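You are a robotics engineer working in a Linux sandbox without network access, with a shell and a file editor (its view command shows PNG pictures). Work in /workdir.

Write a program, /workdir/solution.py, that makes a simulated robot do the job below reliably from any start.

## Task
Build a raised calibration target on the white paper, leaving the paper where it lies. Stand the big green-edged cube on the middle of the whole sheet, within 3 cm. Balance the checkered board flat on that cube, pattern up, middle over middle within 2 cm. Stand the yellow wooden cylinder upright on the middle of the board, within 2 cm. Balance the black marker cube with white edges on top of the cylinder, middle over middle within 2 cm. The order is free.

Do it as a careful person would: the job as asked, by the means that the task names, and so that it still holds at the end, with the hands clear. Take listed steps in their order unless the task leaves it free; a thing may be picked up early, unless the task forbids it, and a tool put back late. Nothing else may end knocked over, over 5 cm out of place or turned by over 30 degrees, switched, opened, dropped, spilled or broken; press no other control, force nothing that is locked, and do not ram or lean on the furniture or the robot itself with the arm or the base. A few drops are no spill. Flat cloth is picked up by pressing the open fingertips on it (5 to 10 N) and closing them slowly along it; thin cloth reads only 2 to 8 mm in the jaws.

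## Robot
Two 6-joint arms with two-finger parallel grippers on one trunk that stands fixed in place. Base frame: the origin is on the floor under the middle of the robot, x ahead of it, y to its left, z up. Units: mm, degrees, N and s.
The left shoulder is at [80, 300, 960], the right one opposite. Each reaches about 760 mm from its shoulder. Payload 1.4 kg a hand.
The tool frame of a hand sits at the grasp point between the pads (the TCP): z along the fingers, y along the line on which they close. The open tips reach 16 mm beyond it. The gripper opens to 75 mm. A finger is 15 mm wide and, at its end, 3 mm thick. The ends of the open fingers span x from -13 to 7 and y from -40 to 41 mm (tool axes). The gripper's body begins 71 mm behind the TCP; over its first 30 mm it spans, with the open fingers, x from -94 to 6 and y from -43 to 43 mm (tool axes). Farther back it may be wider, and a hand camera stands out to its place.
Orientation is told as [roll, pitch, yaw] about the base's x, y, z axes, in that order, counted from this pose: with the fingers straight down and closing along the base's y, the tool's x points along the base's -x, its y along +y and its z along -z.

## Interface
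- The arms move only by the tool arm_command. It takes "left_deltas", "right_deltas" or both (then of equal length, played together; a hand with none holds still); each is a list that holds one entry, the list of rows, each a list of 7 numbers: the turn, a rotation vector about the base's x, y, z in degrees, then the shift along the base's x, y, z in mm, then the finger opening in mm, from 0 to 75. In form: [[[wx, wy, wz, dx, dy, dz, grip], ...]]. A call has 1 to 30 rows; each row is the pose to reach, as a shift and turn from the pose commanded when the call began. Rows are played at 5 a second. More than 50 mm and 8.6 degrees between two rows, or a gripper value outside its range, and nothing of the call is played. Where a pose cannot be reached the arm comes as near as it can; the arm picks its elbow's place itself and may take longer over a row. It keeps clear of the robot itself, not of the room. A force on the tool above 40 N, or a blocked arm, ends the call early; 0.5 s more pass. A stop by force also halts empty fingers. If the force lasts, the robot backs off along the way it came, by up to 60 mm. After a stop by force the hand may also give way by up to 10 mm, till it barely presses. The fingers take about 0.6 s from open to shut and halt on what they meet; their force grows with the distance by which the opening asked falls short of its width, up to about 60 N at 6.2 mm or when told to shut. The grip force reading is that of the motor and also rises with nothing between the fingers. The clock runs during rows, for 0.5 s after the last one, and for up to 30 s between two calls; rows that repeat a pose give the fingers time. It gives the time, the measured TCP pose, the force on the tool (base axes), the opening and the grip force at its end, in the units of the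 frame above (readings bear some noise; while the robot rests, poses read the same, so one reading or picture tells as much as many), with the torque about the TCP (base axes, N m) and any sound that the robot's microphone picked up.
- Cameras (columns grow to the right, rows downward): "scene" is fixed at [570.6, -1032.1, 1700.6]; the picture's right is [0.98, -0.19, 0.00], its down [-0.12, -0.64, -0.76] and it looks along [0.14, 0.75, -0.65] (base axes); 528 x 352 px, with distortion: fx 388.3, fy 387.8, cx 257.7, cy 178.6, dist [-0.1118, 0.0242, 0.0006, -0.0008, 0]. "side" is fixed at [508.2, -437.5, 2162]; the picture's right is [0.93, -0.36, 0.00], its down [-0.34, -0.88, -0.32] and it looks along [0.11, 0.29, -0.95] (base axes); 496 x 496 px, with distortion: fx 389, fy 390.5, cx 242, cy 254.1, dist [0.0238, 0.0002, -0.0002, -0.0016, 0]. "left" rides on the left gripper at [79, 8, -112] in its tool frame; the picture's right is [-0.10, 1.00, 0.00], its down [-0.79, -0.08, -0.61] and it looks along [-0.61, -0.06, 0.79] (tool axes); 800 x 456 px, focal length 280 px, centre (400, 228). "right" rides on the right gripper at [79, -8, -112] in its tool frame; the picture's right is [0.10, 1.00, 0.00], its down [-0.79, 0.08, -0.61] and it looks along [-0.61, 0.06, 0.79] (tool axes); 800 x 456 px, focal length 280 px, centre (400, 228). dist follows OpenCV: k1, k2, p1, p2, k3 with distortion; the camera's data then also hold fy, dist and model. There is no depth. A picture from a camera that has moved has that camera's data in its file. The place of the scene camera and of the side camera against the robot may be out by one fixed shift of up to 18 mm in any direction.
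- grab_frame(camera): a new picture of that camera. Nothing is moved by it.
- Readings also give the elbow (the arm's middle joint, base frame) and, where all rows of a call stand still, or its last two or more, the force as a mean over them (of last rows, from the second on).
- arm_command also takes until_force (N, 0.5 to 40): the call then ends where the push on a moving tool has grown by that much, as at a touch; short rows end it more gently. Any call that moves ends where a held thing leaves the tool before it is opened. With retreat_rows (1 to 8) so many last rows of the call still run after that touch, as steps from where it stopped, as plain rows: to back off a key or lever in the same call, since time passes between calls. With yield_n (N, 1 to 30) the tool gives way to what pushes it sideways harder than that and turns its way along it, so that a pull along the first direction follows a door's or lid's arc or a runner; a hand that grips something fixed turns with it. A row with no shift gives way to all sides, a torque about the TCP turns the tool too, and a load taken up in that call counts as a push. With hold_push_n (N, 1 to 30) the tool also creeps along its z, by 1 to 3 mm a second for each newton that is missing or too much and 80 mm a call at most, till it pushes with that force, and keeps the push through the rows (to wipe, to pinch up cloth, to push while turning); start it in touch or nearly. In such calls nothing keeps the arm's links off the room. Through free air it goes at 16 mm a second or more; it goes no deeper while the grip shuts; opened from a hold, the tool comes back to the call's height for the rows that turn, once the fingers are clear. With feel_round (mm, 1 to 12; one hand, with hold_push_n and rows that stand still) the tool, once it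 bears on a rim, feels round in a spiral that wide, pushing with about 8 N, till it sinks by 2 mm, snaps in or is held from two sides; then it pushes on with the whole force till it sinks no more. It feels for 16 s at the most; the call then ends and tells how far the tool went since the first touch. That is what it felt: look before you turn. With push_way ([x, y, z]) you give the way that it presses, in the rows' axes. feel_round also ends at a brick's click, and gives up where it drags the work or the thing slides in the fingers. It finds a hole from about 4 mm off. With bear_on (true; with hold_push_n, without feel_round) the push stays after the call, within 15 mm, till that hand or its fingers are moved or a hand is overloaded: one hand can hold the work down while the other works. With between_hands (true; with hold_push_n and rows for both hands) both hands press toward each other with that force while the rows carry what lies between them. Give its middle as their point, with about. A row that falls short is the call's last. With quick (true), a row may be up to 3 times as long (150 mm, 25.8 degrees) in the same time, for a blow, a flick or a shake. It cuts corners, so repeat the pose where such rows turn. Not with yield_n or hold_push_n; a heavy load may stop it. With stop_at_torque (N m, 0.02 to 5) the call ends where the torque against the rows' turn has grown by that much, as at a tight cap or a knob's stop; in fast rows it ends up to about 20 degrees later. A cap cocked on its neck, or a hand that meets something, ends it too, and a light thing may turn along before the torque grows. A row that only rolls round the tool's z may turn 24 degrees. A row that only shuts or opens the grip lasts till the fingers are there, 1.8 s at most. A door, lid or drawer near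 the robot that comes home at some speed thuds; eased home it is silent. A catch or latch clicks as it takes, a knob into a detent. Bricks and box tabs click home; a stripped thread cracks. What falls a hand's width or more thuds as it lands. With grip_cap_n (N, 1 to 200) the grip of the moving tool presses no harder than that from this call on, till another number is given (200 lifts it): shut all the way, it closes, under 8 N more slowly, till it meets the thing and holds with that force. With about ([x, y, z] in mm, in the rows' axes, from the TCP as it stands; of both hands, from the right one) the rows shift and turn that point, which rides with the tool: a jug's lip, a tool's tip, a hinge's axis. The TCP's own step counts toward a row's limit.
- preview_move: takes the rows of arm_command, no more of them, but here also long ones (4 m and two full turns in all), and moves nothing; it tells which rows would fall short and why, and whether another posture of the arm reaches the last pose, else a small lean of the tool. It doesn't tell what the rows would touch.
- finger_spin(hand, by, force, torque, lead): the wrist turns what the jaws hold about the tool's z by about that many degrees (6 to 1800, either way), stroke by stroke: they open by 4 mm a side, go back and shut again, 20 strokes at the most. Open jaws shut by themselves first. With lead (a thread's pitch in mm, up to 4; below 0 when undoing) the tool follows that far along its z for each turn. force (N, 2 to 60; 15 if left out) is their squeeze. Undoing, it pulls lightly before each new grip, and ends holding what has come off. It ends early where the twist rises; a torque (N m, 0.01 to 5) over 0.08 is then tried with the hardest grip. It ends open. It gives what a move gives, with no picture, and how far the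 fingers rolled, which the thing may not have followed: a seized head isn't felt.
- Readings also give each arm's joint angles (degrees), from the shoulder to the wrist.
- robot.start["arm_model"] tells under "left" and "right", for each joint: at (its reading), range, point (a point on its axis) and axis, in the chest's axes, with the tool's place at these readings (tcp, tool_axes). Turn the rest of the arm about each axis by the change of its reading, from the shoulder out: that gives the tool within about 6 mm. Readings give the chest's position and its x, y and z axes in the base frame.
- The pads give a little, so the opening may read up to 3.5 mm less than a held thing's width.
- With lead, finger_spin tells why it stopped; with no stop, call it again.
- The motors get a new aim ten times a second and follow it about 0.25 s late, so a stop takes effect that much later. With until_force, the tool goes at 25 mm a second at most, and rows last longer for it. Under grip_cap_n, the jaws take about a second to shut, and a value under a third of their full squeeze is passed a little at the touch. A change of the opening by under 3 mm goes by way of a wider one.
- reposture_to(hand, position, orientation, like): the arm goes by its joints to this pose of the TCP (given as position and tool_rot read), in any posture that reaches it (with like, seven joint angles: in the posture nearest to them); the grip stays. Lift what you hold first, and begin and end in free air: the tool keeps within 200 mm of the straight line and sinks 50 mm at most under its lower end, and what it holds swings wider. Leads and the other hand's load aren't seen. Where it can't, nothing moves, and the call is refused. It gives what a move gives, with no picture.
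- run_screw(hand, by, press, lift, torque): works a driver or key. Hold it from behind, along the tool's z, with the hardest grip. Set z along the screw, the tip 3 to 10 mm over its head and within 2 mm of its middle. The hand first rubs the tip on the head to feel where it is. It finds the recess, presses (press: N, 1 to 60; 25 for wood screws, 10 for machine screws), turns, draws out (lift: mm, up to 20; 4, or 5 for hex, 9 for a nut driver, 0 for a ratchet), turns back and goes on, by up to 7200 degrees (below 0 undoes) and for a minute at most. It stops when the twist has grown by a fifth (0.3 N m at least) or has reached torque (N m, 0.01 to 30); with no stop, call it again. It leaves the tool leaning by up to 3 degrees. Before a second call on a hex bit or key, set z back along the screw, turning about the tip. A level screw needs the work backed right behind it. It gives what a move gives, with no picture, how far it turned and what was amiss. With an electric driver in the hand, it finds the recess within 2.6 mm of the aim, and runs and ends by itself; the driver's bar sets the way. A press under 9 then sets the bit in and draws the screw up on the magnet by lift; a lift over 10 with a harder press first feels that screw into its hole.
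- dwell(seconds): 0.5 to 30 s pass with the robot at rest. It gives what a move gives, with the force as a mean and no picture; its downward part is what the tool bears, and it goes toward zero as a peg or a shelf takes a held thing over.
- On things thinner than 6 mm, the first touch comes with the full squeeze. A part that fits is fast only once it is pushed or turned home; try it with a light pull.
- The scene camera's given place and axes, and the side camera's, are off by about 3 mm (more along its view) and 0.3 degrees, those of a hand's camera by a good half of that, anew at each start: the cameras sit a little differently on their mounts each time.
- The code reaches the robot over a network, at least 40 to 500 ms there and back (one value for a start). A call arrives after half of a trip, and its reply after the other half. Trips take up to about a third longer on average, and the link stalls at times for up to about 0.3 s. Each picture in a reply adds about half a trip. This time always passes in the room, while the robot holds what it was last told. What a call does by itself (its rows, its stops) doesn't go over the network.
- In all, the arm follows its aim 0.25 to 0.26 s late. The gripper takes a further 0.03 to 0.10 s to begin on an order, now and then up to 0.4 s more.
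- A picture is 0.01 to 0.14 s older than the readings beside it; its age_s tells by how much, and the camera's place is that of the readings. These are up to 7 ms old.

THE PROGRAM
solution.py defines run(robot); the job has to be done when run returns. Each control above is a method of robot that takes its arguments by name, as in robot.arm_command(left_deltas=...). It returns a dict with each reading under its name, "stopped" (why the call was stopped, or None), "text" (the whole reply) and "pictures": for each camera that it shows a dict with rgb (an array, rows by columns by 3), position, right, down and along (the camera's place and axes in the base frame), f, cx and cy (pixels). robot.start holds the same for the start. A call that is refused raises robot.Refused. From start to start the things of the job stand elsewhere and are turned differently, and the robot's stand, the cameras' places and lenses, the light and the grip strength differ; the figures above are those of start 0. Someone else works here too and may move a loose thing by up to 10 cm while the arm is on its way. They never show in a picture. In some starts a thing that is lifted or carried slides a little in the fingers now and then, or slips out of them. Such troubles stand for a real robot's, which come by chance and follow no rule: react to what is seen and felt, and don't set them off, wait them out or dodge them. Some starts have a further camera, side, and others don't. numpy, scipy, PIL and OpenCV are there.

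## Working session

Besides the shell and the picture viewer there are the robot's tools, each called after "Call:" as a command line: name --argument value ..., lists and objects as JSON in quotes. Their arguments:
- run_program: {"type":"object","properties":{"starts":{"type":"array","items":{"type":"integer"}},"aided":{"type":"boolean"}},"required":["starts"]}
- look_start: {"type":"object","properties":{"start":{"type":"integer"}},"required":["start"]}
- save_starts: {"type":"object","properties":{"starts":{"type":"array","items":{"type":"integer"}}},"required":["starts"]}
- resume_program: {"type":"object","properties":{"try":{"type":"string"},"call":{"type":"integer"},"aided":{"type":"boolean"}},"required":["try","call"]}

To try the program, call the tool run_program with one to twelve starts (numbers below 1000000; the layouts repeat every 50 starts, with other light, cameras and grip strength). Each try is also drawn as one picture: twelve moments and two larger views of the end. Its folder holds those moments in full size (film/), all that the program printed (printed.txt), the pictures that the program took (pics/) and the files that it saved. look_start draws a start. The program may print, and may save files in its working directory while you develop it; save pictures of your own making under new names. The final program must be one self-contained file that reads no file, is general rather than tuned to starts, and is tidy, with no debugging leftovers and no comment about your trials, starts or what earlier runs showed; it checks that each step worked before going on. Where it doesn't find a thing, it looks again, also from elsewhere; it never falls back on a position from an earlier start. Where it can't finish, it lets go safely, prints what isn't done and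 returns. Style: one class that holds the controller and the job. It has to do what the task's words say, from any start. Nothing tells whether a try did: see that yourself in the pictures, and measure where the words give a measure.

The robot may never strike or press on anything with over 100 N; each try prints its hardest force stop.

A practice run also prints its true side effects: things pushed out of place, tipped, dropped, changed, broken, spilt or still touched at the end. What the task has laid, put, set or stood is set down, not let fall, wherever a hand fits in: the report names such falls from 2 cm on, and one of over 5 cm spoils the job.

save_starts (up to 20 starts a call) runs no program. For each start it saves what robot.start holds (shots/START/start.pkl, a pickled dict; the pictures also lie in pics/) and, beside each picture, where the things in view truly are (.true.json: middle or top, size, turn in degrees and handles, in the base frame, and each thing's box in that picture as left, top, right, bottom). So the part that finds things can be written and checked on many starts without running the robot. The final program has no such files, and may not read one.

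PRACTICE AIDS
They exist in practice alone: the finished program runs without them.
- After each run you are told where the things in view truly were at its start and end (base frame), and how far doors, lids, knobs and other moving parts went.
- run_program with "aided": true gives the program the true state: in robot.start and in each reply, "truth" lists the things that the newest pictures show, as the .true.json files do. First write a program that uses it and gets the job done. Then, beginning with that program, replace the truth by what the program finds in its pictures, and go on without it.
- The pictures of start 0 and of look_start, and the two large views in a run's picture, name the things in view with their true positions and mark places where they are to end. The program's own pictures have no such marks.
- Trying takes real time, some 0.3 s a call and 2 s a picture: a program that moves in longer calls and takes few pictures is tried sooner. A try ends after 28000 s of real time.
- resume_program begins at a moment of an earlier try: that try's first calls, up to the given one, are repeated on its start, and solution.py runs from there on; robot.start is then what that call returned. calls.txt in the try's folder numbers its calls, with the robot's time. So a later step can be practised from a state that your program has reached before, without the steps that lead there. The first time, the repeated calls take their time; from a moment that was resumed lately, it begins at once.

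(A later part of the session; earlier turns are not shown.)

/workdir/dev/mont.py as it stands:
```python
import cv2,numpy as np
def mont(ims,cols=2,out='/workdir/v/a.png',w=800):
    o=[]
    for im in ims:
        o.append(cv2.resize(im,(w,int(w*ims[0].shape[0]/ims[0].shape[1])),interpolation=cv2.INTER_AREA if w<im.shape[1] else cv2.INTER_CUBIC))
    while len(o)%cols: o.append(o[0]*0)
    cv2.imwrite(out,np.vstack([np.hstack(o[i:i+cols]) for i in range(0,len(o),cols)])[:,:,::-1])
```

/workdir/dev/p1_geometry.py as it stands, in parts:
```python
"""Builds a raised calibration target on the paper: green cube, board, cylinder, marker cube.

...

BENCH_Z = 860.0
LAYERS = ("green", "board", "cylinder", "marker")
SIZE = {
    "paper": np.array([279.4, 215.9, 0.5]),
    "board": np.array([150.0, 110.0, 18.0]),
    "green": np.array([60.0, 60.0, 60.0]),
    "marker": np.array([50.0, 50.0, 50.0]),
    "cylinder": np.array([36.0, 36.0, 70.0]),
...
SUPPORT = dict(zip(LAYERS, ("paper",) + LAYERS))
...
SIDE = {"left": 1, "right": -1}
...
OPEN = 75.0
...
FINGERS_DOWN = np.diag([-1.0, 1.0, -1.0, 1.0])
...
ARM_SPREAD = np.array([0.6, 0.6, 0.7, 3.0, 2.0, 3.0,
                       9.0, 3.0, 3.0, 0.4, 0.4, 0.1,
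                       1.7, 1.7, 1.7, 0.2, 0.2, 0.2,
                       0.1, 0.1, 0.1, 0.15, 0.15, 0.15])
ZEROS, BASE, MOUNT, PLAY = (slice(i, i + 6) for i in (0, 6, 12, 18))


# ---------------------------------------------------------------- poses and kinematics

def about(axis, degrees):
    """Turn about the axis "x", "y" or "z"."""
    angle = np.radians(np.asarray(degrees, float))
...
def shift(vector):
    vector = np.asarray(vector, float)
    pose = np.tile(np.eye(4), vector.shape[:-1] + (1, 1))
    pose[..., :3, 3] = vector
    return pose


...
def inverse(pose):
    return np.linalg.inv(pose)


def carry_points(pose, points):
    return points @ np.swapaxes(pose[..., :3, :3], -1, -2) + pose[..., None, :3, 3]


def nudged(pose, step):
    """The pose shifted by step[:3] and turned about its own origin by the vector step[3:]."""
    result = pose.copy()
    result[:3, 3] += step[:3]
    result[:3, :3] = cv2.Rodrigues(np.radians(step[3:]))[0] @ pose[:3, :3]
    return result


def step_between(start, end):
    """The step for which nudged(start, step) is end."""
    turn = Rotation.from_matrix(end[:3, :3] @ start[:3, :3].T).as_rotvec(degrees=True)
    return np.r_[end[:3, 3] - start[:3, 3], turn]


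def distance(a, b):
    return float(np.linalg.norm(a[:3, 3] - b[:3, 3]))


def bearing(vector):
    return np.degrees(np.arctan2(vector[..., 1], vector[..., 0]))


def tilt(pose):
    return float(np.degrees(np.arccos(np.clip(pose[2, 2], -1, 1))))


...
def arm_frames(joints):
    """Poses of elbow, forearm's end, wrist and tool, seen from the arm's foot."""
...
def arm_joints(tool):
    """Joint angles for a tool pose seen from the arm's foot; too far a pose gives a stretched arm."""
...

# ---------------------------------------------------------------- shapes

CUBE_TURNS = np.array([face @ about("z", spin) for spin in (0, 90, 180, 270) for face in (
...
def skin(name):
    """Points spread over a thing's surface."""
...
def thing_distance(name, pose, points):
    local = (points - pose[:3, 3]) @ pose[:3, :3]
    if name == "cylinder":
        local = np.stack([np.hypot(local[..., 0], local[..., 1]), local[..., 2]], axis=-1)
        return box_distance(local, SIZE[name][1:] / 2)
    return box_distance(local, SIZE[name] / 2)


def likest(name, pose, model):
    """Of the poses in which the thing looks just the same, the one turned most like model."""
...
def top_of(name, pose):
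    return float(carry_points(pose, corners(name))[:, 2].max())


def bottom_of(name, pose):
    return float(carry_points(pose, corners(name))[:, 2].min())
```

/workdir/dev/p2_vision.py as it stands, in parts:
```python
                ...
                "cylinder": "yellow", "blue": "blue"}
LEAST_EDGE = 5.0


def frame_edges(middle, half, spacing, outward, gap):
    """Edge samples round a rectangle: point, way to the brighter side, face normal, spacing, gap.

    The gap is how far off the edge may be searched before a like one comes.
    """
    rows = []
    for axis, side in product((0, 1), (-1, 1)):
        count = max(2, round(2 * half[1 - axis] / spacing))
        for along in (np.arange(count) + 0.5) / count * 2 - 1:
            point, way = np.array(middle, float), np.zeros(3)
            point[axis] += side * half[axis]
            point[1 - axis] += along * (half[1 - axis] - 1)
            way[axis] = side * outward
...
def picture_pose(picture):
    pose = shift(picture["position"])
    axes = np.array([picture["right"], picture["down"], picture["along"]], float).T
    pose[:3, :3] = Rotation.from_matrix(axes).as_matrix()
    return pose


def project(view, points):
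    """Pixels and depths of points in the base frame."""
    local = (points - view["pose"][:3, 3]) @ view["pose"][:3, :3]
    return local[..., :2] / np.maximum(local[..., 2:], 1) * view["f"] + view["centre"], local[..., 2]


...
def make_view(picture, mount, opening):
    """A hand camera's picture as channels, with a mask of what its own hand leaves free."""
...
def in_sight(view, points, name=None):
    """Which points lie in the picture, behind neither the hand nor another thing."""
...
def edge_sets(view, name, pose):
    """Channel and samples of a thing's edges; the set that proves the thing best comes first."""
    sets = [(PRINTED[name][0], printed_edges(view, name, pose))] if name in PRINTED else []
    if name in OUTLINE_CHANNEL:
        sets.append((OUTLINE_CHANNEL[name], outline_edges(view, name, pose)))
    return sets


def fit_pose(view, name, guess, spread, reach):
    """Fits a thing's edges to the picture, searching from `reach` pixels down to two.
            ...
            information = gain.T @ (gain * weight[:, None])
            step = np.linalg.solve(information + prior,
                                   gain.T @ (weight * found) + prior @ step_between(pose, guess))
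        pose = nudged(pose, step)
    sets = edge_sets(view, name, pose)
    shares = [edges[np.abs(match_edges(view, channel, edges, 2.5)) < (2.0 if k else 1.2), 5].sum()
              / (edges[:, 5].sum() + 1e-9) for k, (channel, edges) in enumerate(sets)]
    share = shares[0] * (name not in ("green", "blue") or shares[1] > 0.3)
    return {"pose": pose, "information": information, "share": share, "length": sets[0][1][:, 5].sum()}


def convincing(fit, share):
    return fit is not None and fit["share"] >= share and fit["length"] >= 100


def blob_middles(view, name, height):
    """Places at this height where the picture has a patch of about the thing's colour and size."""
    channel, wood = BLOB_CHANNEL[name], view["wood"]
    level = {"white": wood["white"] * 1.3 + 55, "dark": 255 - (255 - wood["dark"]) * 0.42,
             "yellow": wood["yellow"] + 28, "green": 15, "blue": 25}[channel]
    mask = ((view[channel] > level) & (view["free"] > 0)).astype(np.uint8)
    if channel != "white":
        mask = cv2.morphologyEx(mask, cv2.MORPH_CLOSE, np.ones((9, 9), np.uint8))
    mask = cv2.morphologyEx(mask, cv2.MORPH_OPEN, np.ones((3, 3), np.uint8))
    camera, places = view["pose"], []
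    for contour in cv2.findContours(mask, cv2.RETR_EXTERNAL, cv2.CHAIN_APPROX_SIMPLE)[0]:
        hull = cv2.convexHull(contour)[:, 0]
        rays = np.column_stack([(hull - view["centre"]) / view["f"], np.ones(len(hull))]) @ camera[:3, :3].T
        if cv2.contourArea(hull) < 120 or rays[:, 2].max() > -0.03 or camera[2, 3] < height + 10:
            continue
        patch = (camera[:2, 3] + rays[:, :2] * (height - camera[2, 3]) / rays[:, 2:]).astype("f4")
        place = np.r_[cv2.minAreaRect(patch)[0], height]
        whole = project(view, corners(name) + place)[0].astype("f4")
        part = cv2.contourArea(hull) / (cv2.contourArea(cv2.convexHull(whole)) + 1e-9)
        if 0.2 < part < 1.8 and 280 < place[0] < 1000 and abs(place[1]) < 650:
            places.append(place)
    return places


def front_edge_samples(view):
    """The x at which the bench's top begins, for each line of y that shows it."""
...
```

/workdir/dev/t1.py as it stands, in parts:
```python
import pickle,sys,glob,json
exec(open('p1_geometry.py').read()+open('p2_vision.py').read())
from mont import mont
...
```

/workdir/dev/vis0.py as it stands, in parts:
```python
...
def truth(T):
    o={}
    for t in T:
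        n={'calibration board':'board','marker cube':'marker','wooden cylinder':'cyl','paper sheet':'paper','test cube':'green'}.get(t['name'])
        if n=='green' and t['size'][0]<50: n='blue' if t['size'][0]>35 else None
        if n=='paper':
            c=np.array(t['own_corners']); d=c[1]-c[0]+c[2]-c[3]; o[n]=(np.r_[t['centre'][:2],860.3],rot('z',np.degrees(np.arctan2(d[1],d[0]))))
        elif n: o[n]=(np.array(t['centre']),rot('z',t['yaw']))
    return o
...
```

```bash
cd /workdir; cat runs/006_start7/printed.txt | head -80; cat runs/005_start3/calls.txt | head -20; ls runs/005_start3; cat dev/e2.py dev/e3.py
```

```text
left hand would fall short: row 19, 20, 21, 22, 23, 24 (row 19: the arm would meet the robot's body; short by 6.0 mm and 0.0 degrees; no clear posture reaches the last pose from here)
left hand would fall short: row 1, 16, 17, 18, 19, 20, 21, 22, 23 (row 1: joint 4 at its end (1 is at the shoulder); short by 4.0 mm and 3.0 degrees; no clear posture reaches the last pose from here)
90 309 -100 90    ik   ik   ik   ik   ik
90 309 -100 82    ok   ik   ik  859  859
90 309 -100 75    ok   ok   ok   ok   ok
90 309 -100 68    ok   ok   ok   ok   ik
90 309 -300 90    ok  869  879  899  899
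90 309 -300 82    ok  859  859  859  859
90 309 -300 75    ok   ok   ok   ok   ik
90 309 -300 68    ok   ok   ok   ok   ik
90 359 -100 90    ik   ik   ik   ik   ik
90 359 -100 82    ok   ok   ok   ok  859
90 359 -100 75    ok   ok   ok   ok   ok
90 359 -100 68    ok   ok   ok   ok   ok
90 359 -300 90    ok   ok   ok  859  889
90 359 -300 82    ok   ok   ok   ok   ok
90 359 -300 75    ok   ok   ok   ok   ok
90 359 -300 68    ok   ok   ok   ok   ik
left hand would fall short: row 5, 6, 7, 8 (row 5: the arm would meet the robot's body; short by 9.0 mm and 0.0 degrees; no clear posture reaches the last pose from here; it does with the tool turned by [3.0, 10.0, -11.0] degrees about the base axes)
-90 309 -100 90    ik   ik   ik   ik  899
-90 309 -100 82    ik   ik  859  859  859
-90 309 -100 75    ok   ok   ok   ok   ok
-90 309 -100 68    ok   ok   ok   ok   ok
-90 309 -300 90   859  899  899  960   ik
-90 309 -300 82    ok  859  859  929   ik
-90 309 -300 75    ok   ok   ok  909   ik
-90 309 -300 68    ok   ok   ok   ok   ik
-90 359 -100 90    ik   ik   ik   ik  899
-90 359 -100 82    ok   ok  859  859  859
-90 359 -100 75    ok   ok   ok   ok   ok
-90 359 -100 68    ok   ok   ok   ok   ok
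-90 359 -300 90    ok   ok  889  899   ik
-90 359 -300 82    ok   ok  859  859   ik
-90 359 -300 75    ok   ok   ok   ok   ik
-90 359 -300 68    ok   ok   ok   ok   ik
left hand would fall short: row 8 (row 8: the arm would meet the robot's body; short by 6.0 mm and 0.0 degrees; no clear posture reaches the last pose from here; it does with the tool turned by [4.0, 10.0, -11.0] degrees about the base axes)
Traceback (most recent call last):
  File "solution.py", line 90, in run
    q=q0+rng.normal(0,[3,.6,.25][i//20],6); m0=b.q(h); b.play(h,[fk(h,q)]*1); m1=b.q(h); b.play(h,[fk(h,q)]*3); D.append((q,m0,m1,b.q(h)))
                                                       ~~~~~~^^^^^^^^^^^^^^^
  File "solution.py", line 37, in play
    s.r=s.robot.arm_command(**{h+'_deltas':[np.array(rows).tolist()]},**kw)
        ~~~~~~~~~~~~~~~~~~~^^^^^^^^^^^^^^^^^^^^^^^^^^^^^^^^^^^^^^^^^^^^^^^^
Refused: row 1 steps farther than a row can; nothing moved
1 1.2 s arm_command
2 4.6 s arm_command
3 5.8 s arm_command
4 9.2 s arm_command
5 15.8 s arm_command
6 19.9 s arm_command
7 20.0 s grab_frame
8 26.6 s arm_command
9 29.4 s arm_command
10 29.6 s grab_frame
11 32.5 s arm_command
12 32.6 s grab_frame
13 36.9 s arm_command
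14 37.0 s grab_frame
15 43.7 s arm_command
16 48.7 s arm_command
17 48.8 s grab_frame
18 55.5 s arm_command
19 62.1 s arm_command
20 63.0 s arm_command
calls.txt
film
film.png
log.pkl
pics
printed.txt
solution.py
CAM={'left':np.array([79,8,-112.]),'right':np.array([79,-8,-112.])}
def run(robot):
    b=Rb(robot); rng=np.random.default_rng(1)
    T={t['name']+str(t.get('size',[0])[0]):t for t in robot.start['truth']}
    objs=[np.array(T[k]['centre']) for k in ['calibration board150.0','marker cube50.0','test cube60.0']]
    for h,s in SIDE.items():
        b.line(h,[b.cmd[h][0][0],b.cmd[h][0][1],960]); b.joint(h,[300,450*s,1080],tool(30*s,30))
    for h,s in SIDE.items():
        k=0
        while k<16:
            o=objs[rng.choice([0,0,1] if h=='right' else [0,1,2])]
            p=o+[rng.uniform(-130,130),rng.uniform(-150,150),0]; p[2]=rng.uniform(1010,1100)
            hd=np.degrees(np.arctan2(p[1]-300*s,p[0]-60))+rng.uniform(-35,35)
            R=tool(hd,rng.uniform(5,60),rng.uniform(-15,15)) if k%4 else tool(hd,rng.uniform(75,90),rng.choice([-90,90]))
            if not ok(ik(h,p,R),5): continue
            c=p+R@CAM[h]; v=R.T@(o-c); z=v@[-.61,0,.79]; u=v[1]/z*280; w=v@[-.79,0,-.61]/z*280
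            if z<0 or abs(u)>260 or not -150<w<-60: continue
            k+=1
            if b.joint(h,p,R): b.snap(h)
        b.joint(h,[300,450*s,1080],tool(30*s,30))
def run(robot):
    b=Rb(robot)
    for h,s in SIDE.items():
        b.line(h,[b.cmd[h][0][0],b.cmd[h][0][1],960]); b.joint(h,[300,450*s,1080],tool(30*s,30))
    h='left'
    def prev(poses):
        p0,Ra=b.cmd[h]
        rows=[[*Rot.from_matrix(R@Ra.T).as_rotvec(degrees=True),*(np.array(p)-p0),75] for p,R in poses]
        r=robot.preview_move(left_deltas=[np.array(rows).tolist()]); return r['text']
    b.joint(h,[250,0,1000],tool(-55,20))
    print(prev([([130,0,z],tool(-75,0)) for z in range(960,840,-5)]))
    print(prev([([300,0,1000],tool(0,0))]+[([x,0,830],tool(-90,0)) for x in range(280,170,-5)]))
    for roll in (90,-90):
        b.joint(h,[359,-150,1000],tool(-50,70,roll))
        for x in (309,359):
          for y in (-100,-300):
            for pitch in (90,82,75,68):
                o=''
                for psi in (-80,-60,-45,-30,-15):
                    R=tool(psi,pitch,roll)
                    if not ok(ik(h,np.array([x,y,869.]),R)): o+='   ik'; continue
                    t=prev([([x,y,z],R) for z in (960,929,909,899,889,879,869,859)])
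                    m=re.search(r'row (\d)',t); o+=' %4s'%('ok' if not m else (960,929,909,899,889,879,869,859)[int(m.group(1))-1])
                    if m: last=t
                print(roll,x,y,pitch,o)
        print(last)
    # lag study
    b.joint(h,[560,100,1000],tool(-20,50)); rng=np.random.default_rng(0); D=[]
    q=ik(h,*b.cmd[h]); q0=q.copy()
    for i in range(60):
        q=q0+rng.normal(0,[3,.6,.25][i//20],6); m0=b.q(h); b.play(h,[fk(h,q)]*1); m1=b.q(h); b.play(h,[fk(h,q)]*3); D.append((q,m0,m1,b.q(h)))
    pickle.dump(D,open('lag.pkl','wb'))
import re
```

View /workdir/start0/pics/000_scene.png

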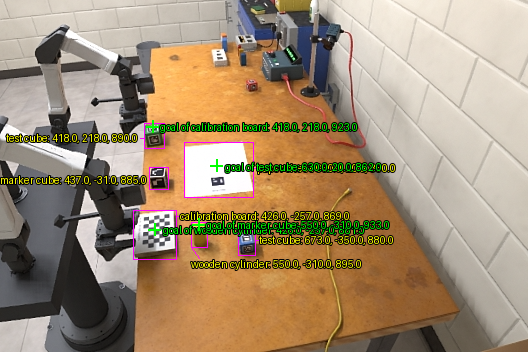

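```bash
cd /workdir/dev; cat > p3_sense.py <<'EOF'


# ---------------------------------------------------------------- the controller and the job

class TowerBuilder:
    """Finds the things, keeps the arms calibrated, and stacks the four layers."""

    def __init__(self, robot):
        self.robot = robot
        self.reading = robot.start
        self.command = {hand: self.read_pose(hand) for hand in SIDE}
        self.opening = dict.fromkeys(SIDE, OPEN)
        self.mount = {hand: inverse(self.read_pose(hand)) @ picture_pose(robot.start["pictures"][hand])
                      for hand in SIDE}
        self.errors = {hand: np.zeros(len(ARM_SPREAD)) for hand in SIDE}
        self.covariance = np.diag(np.r_[ARM_SPREAD, ARM_SPREAD, np.ones(6 * len(SIZE))] ** 2)
        self.things = {}
        self.held = {}
        self.edge_samples = []
        self.random = np.random.default_rng(0)

    # ------------------------------------------------------------ where the arms are

    def read_pose(self, hand):
        turn = np.eye(4)
        turn[:3, :3] = Rotation.from_euler("xyz", self.reading[f"{hand}_tool_rot"], degrees=True).as_matrix()
        return shift(self.reading[f"{hand}_position"]) @ turn @ FINGERS_DOWN

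    def joints(self, hand):
        return arm_joints(inverse(FOOT[hand]) @ self.read_pose(hand))

    def width(self, hand):
        return self.reading[f"{hand}_gripper_width"]

    def links(self, hand, joints, errors=None):
        """True poses of elbow, forearm's end, wrist and tool at these joint readings."""
        errors = self.errors[hand] if errors is None else errors
        foot = nudged(FOOT[hand], errors[BASE])
        return [foot @ frame for frame in arm_frames(joints + errors[ZEROS] + errors[PLAY])]

    def tool(self, hand):
        return self.links(hand, self.joints(hand))[-1]

    def camera(self, hand, joints, errors):
        return self.links(hand, joints, errors)[-1] @ nudged(self.mount[hand], errors[MOUNT])

    def joints_for(self, hand, tool):
        """The joint readings at which the tool truly has this pose."""
        errors = self.errors[hand]
        return arm_joints(inverse(nudged(FOOT[hand], errors[BASE])) @ tool) - errors[ZEROS] - errors[PLAY]

    # ------------------------------------------------------------ where the things are

    def scene(self):
        """The poses of all known things, those in a hand included."""
        return {**self.things, **{name: self.tool(hand) @ grip for hand, (name, grip) in self.held.items()}}

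    def front_edge(self):
        return float(np.median(self.edge_samples)) if self.edge_samples else NEAREST_EDGE

    def level_under(self, name, pose):
        """The height of what a thing at this pose rests on."""
        level = BENCH_Z
        for other, lower in self.things.items():
            probe = np.r_[pose[:2, 3], lower[2, 3]]
            if other != name and lower[2, 3] < pose[2, 3] - 20 and thing_distance(other, lower, probe) < 3:
                level = max(level, top_of(other, lower))
        return level

    def resting(self, name, pose):
        """The nearest pose in which the thing stands flat, or the cylinder lies, on what is under it."""
        pose = likest(name, pose, np.eye(4))
        if name == "cylinder" and tilt(pose) > 45:
            turn = about("z", bearing(pose[:3, 2])) @ about("y", 90)
        else:
            turn = about("z", bearing(pose[:3, 0]))
        return shift([*pose[:2, 3], self.level_under(name, pose) - bottom_of(name, turn)]) @ turn

    def forget(self, slot, spread):
        self.covariance[slot, :] = self.covariance[:, slot] = 0
        self.covariance[slot, slot] = np.diag(np.square(spread))

    def assume(self, name, pose, spread):
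        self.things[name] = pose
        self.forget(SLOT[name], spread)

    def loosen(self, hand):
        """After a move the joints sit anew in their play."""
        start = SLOT[hand].start
        self.errors[hand][PLAY] *= 0.5
        play = slice(start + PLAY.start, start + PLAY.stop)
        self.covariance[play, :] *= 0.5
        self.covariance[:, play] *= 0.5
        self.covariance[play, play] += np.diag(ARM_SPREAD[PLAY] ** 2) * (3 if hand in self.held else 0.75)

    def sensitivity(self, view, name, pose):
        """How the pose at which a thing is seen changes with the filter's state."""
        matrix = np.zeros((6, len(self.covariance)))
        matrix[:, SLOT[name]] = np.eye(6)
        matrix[:, SLOT[view["hand"]]] = -view["drift"]
        matrix[:3, SLOT[view["hand"]]] -= np.radians(
            np.cross(view["drift"][3:].T, pose[:3, 3] - view["pose"][:3, 3])).T
        return matrix

    def fuse(self, view, name, fit):
        """Kalman update with one fit; False if it does not agree with what is known."""
        pose = self.things[name]
        seen = step_between(pose, likest(name, fit["pose"], pose))
        ray = pose[:3, 3] - view["pose"][:3, 3]
        noise = np.linalg.inv(fit["information"] + np.eye(6) * 1e-4) * 2 + np.diag(FIT_FLOOR[name] ** 2)
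        noise[:3, :3] += np.outer(ray, ray) * (FIT_FLOOR[name][0] * 0.01) ** 2
        matrix = self.sensitivity(view, name, pose)
        weight = np.linalg.inv(matrix @ self.covariance @ matrix.T + noise)
        if seen @ weight @ seen > 28:
            return False
        gain = self.covariance @ matrix.T @ weight
        change, keep = gain @ seen, np.eye(len(gain)) - gain @ matrix
        self.covariance = keep @ self.covariance @ keep.T + gain @ noise @ gain.T
        for hand in SIDE:
            self.errors[hand] += change[SLOT[hand]]
        self.things = {other: nudged(pose, change[SLOT[other]]) for other, pose in self.things.items()}
        return True

    def adopt(self, view, name, fit):
        """Takes a fit as the new place of a thing: resting if that agrees, else as it is seen."""
        before = dict(self.things), self.covariance.copy()
        self.assume(name, self.resting(name, fit["pose"]), ANYWHERE_FLAT)
        if self.fuse(view, name, fit):
            return True
        if name != "paper" and convincing(fit, 0.9) and bottom_of(name, fit["pose"]) > BENCH_Z - 4:
            self.assume(name, fit["pose"], ANYWHERE)
            return self.fuse(view, name, fit)
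        self.things, self.covariance = before
        return False

    def expected_spread(self, view, name, pose, own):
        """Covariance of the pose at which a thing should appear, given its own spread."""
        matrix = self.sensitivity(view, name, pose)
        matrix[:, SLOT[name]] = 0
        return matrix @ self.covariance @ matrix.T + np.diag(np.square(own))

    def track(self, view, name):
        """Fits a thing near the pose at which it is expected."""
        pose = view["things"][name]
        own = [3, 3, 1, 1, 1, 3] if name in self.things else [6] * 6
        spread = self.expected_spread(view, name, pose, own)
        scale = view["f"] / max(distance(pose, view["pose"]), 80)
        reach = 2.5 * scale * np.sqrt(np.diag(spread)[:3].max())
        fits = [fit_pose(view, name, pose, spread, pixels) for pixels in (4, max(reach, 9))]
        return best_fit(fits, 0.7)

    def search(self, view, name):
        """Fits a thing to each patch of its colour, wherever it may have come to rest."""
        levels = [BENCH_Z] + [top_of(other, self.things[other]) for other in ("green", "board", "cylinder")
                              if other in self.things and other == SUPPORT.get(name)]
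        fits = []
        for level, turns in product(levels, RESTING_TURNS[name]):
            for place in blob_middles(view, name, level - bottom_of(name, turns[0])):
                if any(thing_distance(other, pose, place) < 5 for other, pose in view["things"].items()
                       if other not in (name, "paper")):
                    continue
                for guess in shift(place) @ turns:
                    spread = self.expected_spread(view, name, guess, [25, 25, 2, 2, 2, 15])
                    fits.append(fit_pose(view, name, guess, spread, 30))
        best = best_fit(fits, 0.4)
        if best and name == "board":
            spread = self.expected_spread(view, name, best["pose"], [4, 4, 2, 2, 2, 3])
            fits += [fit_pose(view, name, best["pose"] @ step, spread, 4) for step in CHECKER_ALIASES]
        return best_fit(fits, 0.8)

    def look(self, hand, *wanted):
        """Takes a picture and updates all that it shows. Gives the names of the things seen."""
        picture = self.robot.grab_frame(camera=hand)["pictures"][hand]
        joints = arm_joints(inverse(FOOT[hand]) @ picture_pose(picture) @ inverse(self.mount[hand]))
        self.loosen(hand)
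        view = make_view(picture, self.mount[hand], self.width(hand))
        errors = self.errors[hand]
        camera = self.camera(hand, joints, errors)
        view["hand"] = hand
        view["drift"] = np.array([step_between(camera, self.camera(hand, joints, errors + step)) * 10
                                  for step in np.eye(len(errors)) * 0.1]).T
        holders = {name: holder for holder, (name, _) in self.held.items()}
        seen = set()
        for name in sorted(SIZE, key=lambda name: (name in holders, name not in self.things)):
            view["pose"], view["things"] = self.camera(hand, joints, errors), self.scene()
            known = name in view["things"]
            fit = self.track(view, name) if known else None
            if name in holders:
                if fit:
                    pose = likest(name, fit["pose"], view["things"][name])
                    self.held[holders[name]] = name, inverse(self.tool(holders[name])) @ pose
                    seen.add(name)
            elif fit and self.fuse(view, name, fit):
                seen.add(name)
            elif fit or not known or name in wanted or well_in_sight(view, name):
                fit = best_fit([fit, self.search(view, name)], 0.8)
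                if fit and self.adopt(view, name, fit):
                    seen.add(name)
        if len(seen - set(holders)) >= 1:
            view["pose"], view["things"] = self.camera(hand, joints, errors), self.scene()
            self.view = view
        return seen
EOF
python - <<'EOF'
import re
s=open('p1_geometry.py').read()
s=s.replace('''ZEROS, BASE, MOUNT, PLAY = (slice(i, i + 6) for i in (0, 6, 12, 18))
''','''ZEROS, BASE, MOUNT, PLAY = (slice(i, i + 6) for i in (0, 6, 12, 18))

# The filter's state: the errors of both arms, then a small step of each thing's pose.
SLOT = {"left": slice(0, 24), "right": slice(24, 48),
        **{name: slice(48 + 6 * i, 54 + 6 * i) for i, name in enumerate(SIZE)}}
ANYWHERE, ANYWHERE_FLAT = [60, 60, 60, 30, 30, 30], [60, 60, 0.4, 0.25, 0.25, 30]
''')
s=s.replace('''# ---------------------------------------------------------------- shapes
''','''FOOT = {hand: shift([60.0, 300.0 * side, 960.0]) for hand, side in SIDE.items()}


# ---------------------------------------------------------------- shapes
''')
s=s.replace("BENCH_Z = 860.0\n","BENCH_Z = 860.0\nNEAREST_EDGE = 280.0\n")
open('p1_geometry.py','w').write(s)
s=open('p2_vision.py').read()
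s=s.replace('''LEAST_EDGE = 5.0
''','''LEAST_EDGE = 5.0

# The least error of a fitted pose, and the turns from which a search sets out.
FIT_FLOOR = {name: np.repeat(floor, 3) for name, floor in {
    "paper": (0.6, 0.3), "board": (0.4, 0.25), "green": (0.4, 0.5), "marker": (0.4, 0.5),
    "cylinder": (1.2, 2.0), "blue": (1.0, 1.5)}.items()}
RESTING_TURNS = {
    "paper": [about("z", range(0, 180, 30))], "board": [about("z", range(0, 180, 30))],
    "cylinder": [np.eye(4)[None], about("z", range(0, 180, 30)) @ about("y", 90)],
    **{name: [about("z", range(0, 90, 18))] for name in ("green", "marker", "blue")}}
# Steps that bring the board's squares onto themselves, and so can deceive a fit.
CHECKER_ALIASES = [shift([15 * i, 15 * j + 12 * flip, 0]) @ about("z", 180 * flip)
                   for i, j, flip in product(range(-2, 3), range(-2, 3), (0, 1))
                   if (i + j + flip) % 2 == 0 and abs(i) + abs(j) <= 2]
''')
s=s.replace('''def blob_middles(''','''def best_fit(fits, share):
    return max((fit for fit in fits if convincing(fit, share)), key=lambda fit: fit["merit"], default=None)


def well_in_sight(view, name):
    pose = view["things"][name]
    return distance(pose, view["pose"]) < 450 and in_sight(view, carry_points(pose, skin(name)), name).mean() > 0.7


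def blob_middles(''')
s=s.replace('''    return {"pose": pose, "information": information, "share": share, "length": sets[0][1][:, 5].sum()}''','''    return {"pose": pose, "information": information, "share": share, "merit": share + 0.5 * shares[-1],
            "length": sets[0][1][:, 5].sum()}''')
open('p2_vision.py','w').write(s)
EOF
cat > load.py <<'EOF'
import pickle,sys,glob,json,time,os
D=os.path.dirname(os.path.abspath(__file__)) if '__file__' in globals() else '/workdir/dev'
exec(compile(''.join(open(f).read() for f in sorted(glob.glob('/workdir/dev/p[0-9]_*.py'))),'/workdir/v/all.py','exec'))
open('/workdir/v/all.py','w').write(''.join(open(f).read() for f in sorted(glob.glob('/workdir/dev/p[0-9]_*.py'))))
np.set_printoptions(precision=1,suppress=True,linewidth=170)
from mont import mont
def true_things(T):
    o={}
    for t in T:
        n={'calibration board':'board','marker cube':'marker','wooden cylinder':'cylinder','paper sheet':'paper','test cube':'green'}.get(t['name'])
        if n=='green' and t['size'][0]<50: n='blue' if t['size'][0]>35 else None
        if n=='paper':
            c=np.array(t['own_corners']); d=c[1]-c[0]+c[2]-c[3]; o[n]=shift(np.r_[t['centre'][:2],860.25])@about('z',bearing(d))
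        elif n: o[n]=shift(t['centre'])@about('z',t.get('yaw',0))
    return o
def layout(n):
    T=[]
    for f in glob.glob(f'/workdir/shots/{n}/pics/*.true.json'):
        j=json.load(open(f)); T+=j if isinstance(j,list) else j.get('things',j.get('truth'))
    return true_things(T)
def draw(rgb,view,things):
    im=cv2.resize(rgb,None,fx=2,fy=2,interpolation=cv2.INTER_CUBIC)
    for n,p in things.items():
        for k,(ch,e) in enumerate(edge_sets(view,n,p)):
            if len(e):
                for u in project(view,e[:,:3])[0]: cv2.circle(im,(int(u[0]*2+1),int(u[1]*2+1)),1,(255,0,0) if k==0 else (0,0,255),-1)
    return im
EOF
cat > t2.py <<'EOF'
exec(open('load.py').read())
class Fake:
    def __init__(s,L):
        s.start=dict(L[0]['read']); s.start['pictures']={}
        for h in SIDE:
            l=[l for l in L if l['cam']==h][0]; s.start['pictures'][h]=l['pic']
            for k in l['read']:
                if k.startswith(h): s.start[k]=l['read'][k]
    def grab_frame(s,camera): return {'pictures':{camera:s.l['pic']}}
for run in sys.argv[1:]:
    L=[l for l in pickle.load(open(f'../runs/{run}/log.pkl','rb')) if l['cam'] in SIDE]
    T=layout(int(run.split('start')[1])%50)
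    r=Fake(L); b=TowerBuilder(r)
    for i,l in enumerate(L):
        r.l=l; b.reading=l['read']; t=time.time(); seen=b.look(l['cam'])
        o=''
        for n in SIZE:
            if n in seen: o+=' %s %s'%(n[:3],step_between(T[n],likest(n,b.things[n],T[n]))[[0,1,2,5]])
        e=front_edge_samples(b.view) if seen else []
        print(i,l['cam'][0],'%.1fs'%(time.time()-t),o,'| edge',len(e),np.percentile(e,[20,50,80])-T['paper'][0,3]+251 if e else '')
    print(b.errors)
EOF
ls ../shots/0 ../shots/0/pics; head -c 600 ../shots/0/pics/000_scene.true.json; python t2.py 005_start3
```

```text
../shots/0:
pics
start.pkl

../shots/0/pics:
000_left.json
000_left.png
000_left.true.json
000_right.json
000_right.png
000_right.true.json
000_scene.json
000_scene.png
000_scene.true.json
000_side.json
000_side.png
000_side.true.json
{"time_s": 0.0, "things": [{"name": "test cube", "centre": [418.0, 218.0, 890.0], "size": [60.0, 60.0, 60.0], "yaw": 4.0, "tilt": 0, "foot_top_z": [860.0, 920.0], "box": [144, 123, 164, 148]}, {"name": "workbench top", "top": [764.0, -30.0, 860.0], "size": [1160.0, 720.0], "yaw": -90.0}, {"name": "calibration board", "centre": [426.0, -257.0, 869.0], "size": [150.0, 110.0, 18.0], "yaw": -90.0, "tilt": 0, "foot_top_z": [860.0, 878.0], "box": [133, 210, 176, 259]}, {"name": "wooden cylinder", "centre": [550.0, -310.0, 895.0], "size": [36.0, 36.0, 70.0], "yaw": -117.0, "tilt": 0, "foot_top_z": [80 l 0.6s  boa [-15.5  -0.7   0.   -1. ] | edge 2 [ 84.6 120.8 156.9]
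1 l 0.6s  pap [-13.1   4.6  -0.    0. ] gre [-12.3   4.3   0.    0.2] cyl [-13.7   3.5   0.    0. ] | edge 0 
2 l 0.7s  pap [-13.9   4.6  -0.    0.2] gre [-13.8   4.2   0.1   0.3] mar [-13.6   3.6  -0.    0.3] cyl [-13.4   3.5  -0.   -0. ] | edge 0 
3 l 0.3s  pap [-13.4   3.9   0.    0.2] boa [-13.3   1.   -0.   -0. ] gre [-13.2   3.9   0.    0.3] mar [-13.2   3.1  -0.    0.3] cyl [-12.9   2.6  -0.    0. ] | edge 23 [-14. -14. -14.]
4 l 0.4s  pap [-13.1   3.7   0.1   0.2] boa [-13.2   2.9   0.1   0.1] mar [-13.    2.8  -0.1   0.3] cyl [-12.3   1.7  -0.1  -0. ] | edge 24 [-12.5 -12.  -12. ]
5 l 0.3s  pap [-12.4   3.1  -0.    0.2] boa [-12.5   2.2   0.1   0.1] gre [-12.8   3.3   0.    0.4] mar [-12.4   2.4   0.    0.4] cyl [-11.6   1.5  -0.1  -0. ] | edge 74 [-15.5 -15.  -15. ]
6 l 0.4s  pap [-12.6   3.    0.    0.2] gre [-12.9   3.    0.    0.4] mar [-12.5   2.3  -0.    0.3] cyl [-11.6   1.2  -0.1  -0. ] | edge 0 
7 l 0.3s  pap [-12.7   3.    0.    0.2] boa [-12.8   2.1   0.1   0.1] gre [-13.    3.    0.    0.4] mar [-12.6   2.3  -0.    0.4] cyl [-11.7   1.2  -0.1  -0. ] | edge 18 [-13.5 -13.5 -13.5]
8 l 0.2s  pap [-13.    3.7   0.1   0.3] gre [-13.6   3.6   0.    0.4] | edge 0 
9 l 0.3s  pap [-12.9   3.9   0.1   0.3] boa [-12.3   2.7   0.    0.3] gre [-13.7   3.7   0.    0.5] mar [-12.7   3.    0.    0.5] cyl [-11.4   2.2  -0.1   0. ] | edge 21 [-18. -18. -18.]
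10 l 0.3s  pap [-12.7   3.8   0.1   0.3] gre [-13.5   3.5  -0.    0.4] mar [-12.5   2.8   0.    0.5] cyl [-11.2   2.   -0.1   0. ] | edge 59 [-18.  -17.5 -17.5]
11 l 0.3s  pap [-12.7   3.9   0.1   0.4] boa [-11.8   2.4   0.    0.3] mar [-12.4   2.9   0.    0.5] cyl [-11.    2.   -0.1  -0. ] | edge 42 [-13.  -12.5 -12. ]
12 l 0.2s  pap [-12.8   3.5   0.1   0.4] gre [-13.5   3.2  -0.    0.4] | edge 0 
13 l 0.3s  pap [-12.8   3.5   0.1   0.4] boa [-11.9   2.1   0.    0.3] gre [-13.5   3.2  -0.    0.4] mar [-12.5   2.6   0.    0.5] | edge 73 [-16.  -15.  -14.5]
14 l 0.3s  pap [-12.7   3.5   0.1   0.4] mar [-12.4   2.6   0.    0.5] cyl [-10.9   1.6  -0.1  -0. ] | edge 47 [-14.5 -14.  -13.5]
15 l 0.3s  pap [-12.7   3.7   0.1   0.4] boa [-11.6   2.2   0.    0.3] gre [-13.5   3.3   0.    0.5] mar [-12.3   2.7  -0.    0.5] | edge 77 [-14.  -13.5 -12.6]
16 r 0.3s  pap [-13.3   1.6   0.1   0.3] boa [-12.8   0.4   0.    0.2] cyl [-11.8  -0.1  -0.1  -0. ] | edge 15 [-13.  -13.  -12.5]
17 r 0.4s  pap [-13.3   2.    0.1   0.4] boa [-12.4   0.6   0.    0.3] gre [-14.    1.7  -0.    0.5] mar [-13.    1.1   0.    0.5] | edge 71 [-15.  -14.5 -14.5]
18 r 0.3s  pap [-13.1   1.7   0.1   0.3] boa [-12.5   0.4  -0.    0.2] gre [-13.6   1.5  -0.    0.4] mar [-12.8   1.    0.    0.4] cyl [-11.6   0.3   0.   -0. ] | edge 87 [-15.  -15.  -14.5]
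19 r 0.3s  pap [-13.4   1.3   0.    0.3] boa [-12.8   0.   -0.    0.2] cyl [-12.   0.   0.   0.] | edge 16 [-14.5 -14.  -14. ]
20 r 0.3s  pap [-14.2   2.    0.    0.4] gre [-14.9   1.8  -0.    0.5] mar [-13.8   1.2   0.1   0.5] | edge 28 [-17. -17. -17.]
21 r 0.4s  pap [-14.2   2.    0.    0.4] mar [-13.8   1.3   0.1   0.5] cyl [-12.5   0.8  -0.    0. ] | edge 43 [-16.  -15.5 -15. ]
22 r 0.3s  pap [-14.4   1.8   0.1   0.4] boa [-13.4   0.2  -0.    0.2] gre [-15.    1.6  -0.1   0.5] mar [-14.1   1.1   0.1   0.5] | edge 81 [-15.5 -15.5 -15. ]
23 r 0.3s  pap [-14.5   2.1   0.1   0.4] boa [-13.4   0.4  -0.1   0.2] gre [-15.1   1.8  -0.    0.5] mar [-14.1   1.3   0.1   0.5] cyl [-12.8   1.    0.   -0. ] | edge 73 [-16.5 -16.  -15.5]
24 r 0.3s  boa [-12.8   0.6  -0.1   0.2] | edge 29 [-14.5 -14.5 -14.5]
25 r 0.3s  pap [-14.    2.3   0.1   0.5] boa [-12.8   0.6  -0.1   0.2] gre [-14.7   2.1  -0.1   0.5] mar [-13.7   1.6   0.1   0.5] cyl [-12.3   1.3   0.1  -0. ] | edge 61 [-17.  -16.5 -16. ]
26 r 0.3s  pap [-14.    2.3   0.1   0.5] gre [-14.8   2.1  -0.    0.5] mar [-13.7   1.6   0.1   0.5] cyl [-12.2   1.3   0.1   0. ] | edge 58 [-16.  -16.  -15.5]
27 r 0.4s  pap [-14.1   2.1   0.1   0.5] boa [-13.    0.4  -0.1   0.2] mar [-13.8   1.5   0.1   0.5] cyl [-12.3   1.1   0.1  -0. ] | edge 1 [109.5 109.5 109.5]
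28 r 0.3s  boa [-13.    0.4  -0.1   0.2] blu [-12.9   0.2  -0.   -1.1] | edge 11 [-13.5 -13.5 -13.5]
29 r 0.3s  pap [-14.    2.    0.    0.4] boa [-13.    0.4  -0.1   0.2] mar [-13.8   1.4   0.1   0.5] cyl [-12.2   1.    0.1   0. ] | edge 17 [-16.5 -16.5 -16. ]
30 r 0.3s  pap [-13.8   2.1   0.1   0.4] mar [-13.6   1.5   0.1   0.5] cyl [-11.9   1.1   0.1   0. ] | edge 71 [-16.  -16.  -15.5]
31 r 0.4s  pap [-13.7   2.    0.1   0.4] boa [-12.7   0.4  -0.1   0.2] mar [-13.4   1.4   0.1   0.5] cyl [-11.8   1.1   0.    0. ] | edge 2 [133.1 163.2 193.4]
{'left': array([-0.1, -0. ,  0.8,  2.6,  1.1,  0.2, -1.3, -1.2, -1.1, -0.1, -0.3, -0. , -0.4, -0.9, -0.3, -0. , -0. ,  0. , -0.1,  0. , -0. , -0.1, -0.1, -0.1]), 'right': array([-0. ,  0.2, -0. ,  3.5, -0.3, -1.1,  1. ,  1.3, -3. , -0.1, -0.4, -0. , -0.1, -0.2, -0.3,  0.1,  0.1,  0. ,  0.2,  0.1,  0. , -0. ,  0.3,  0. ])}
```

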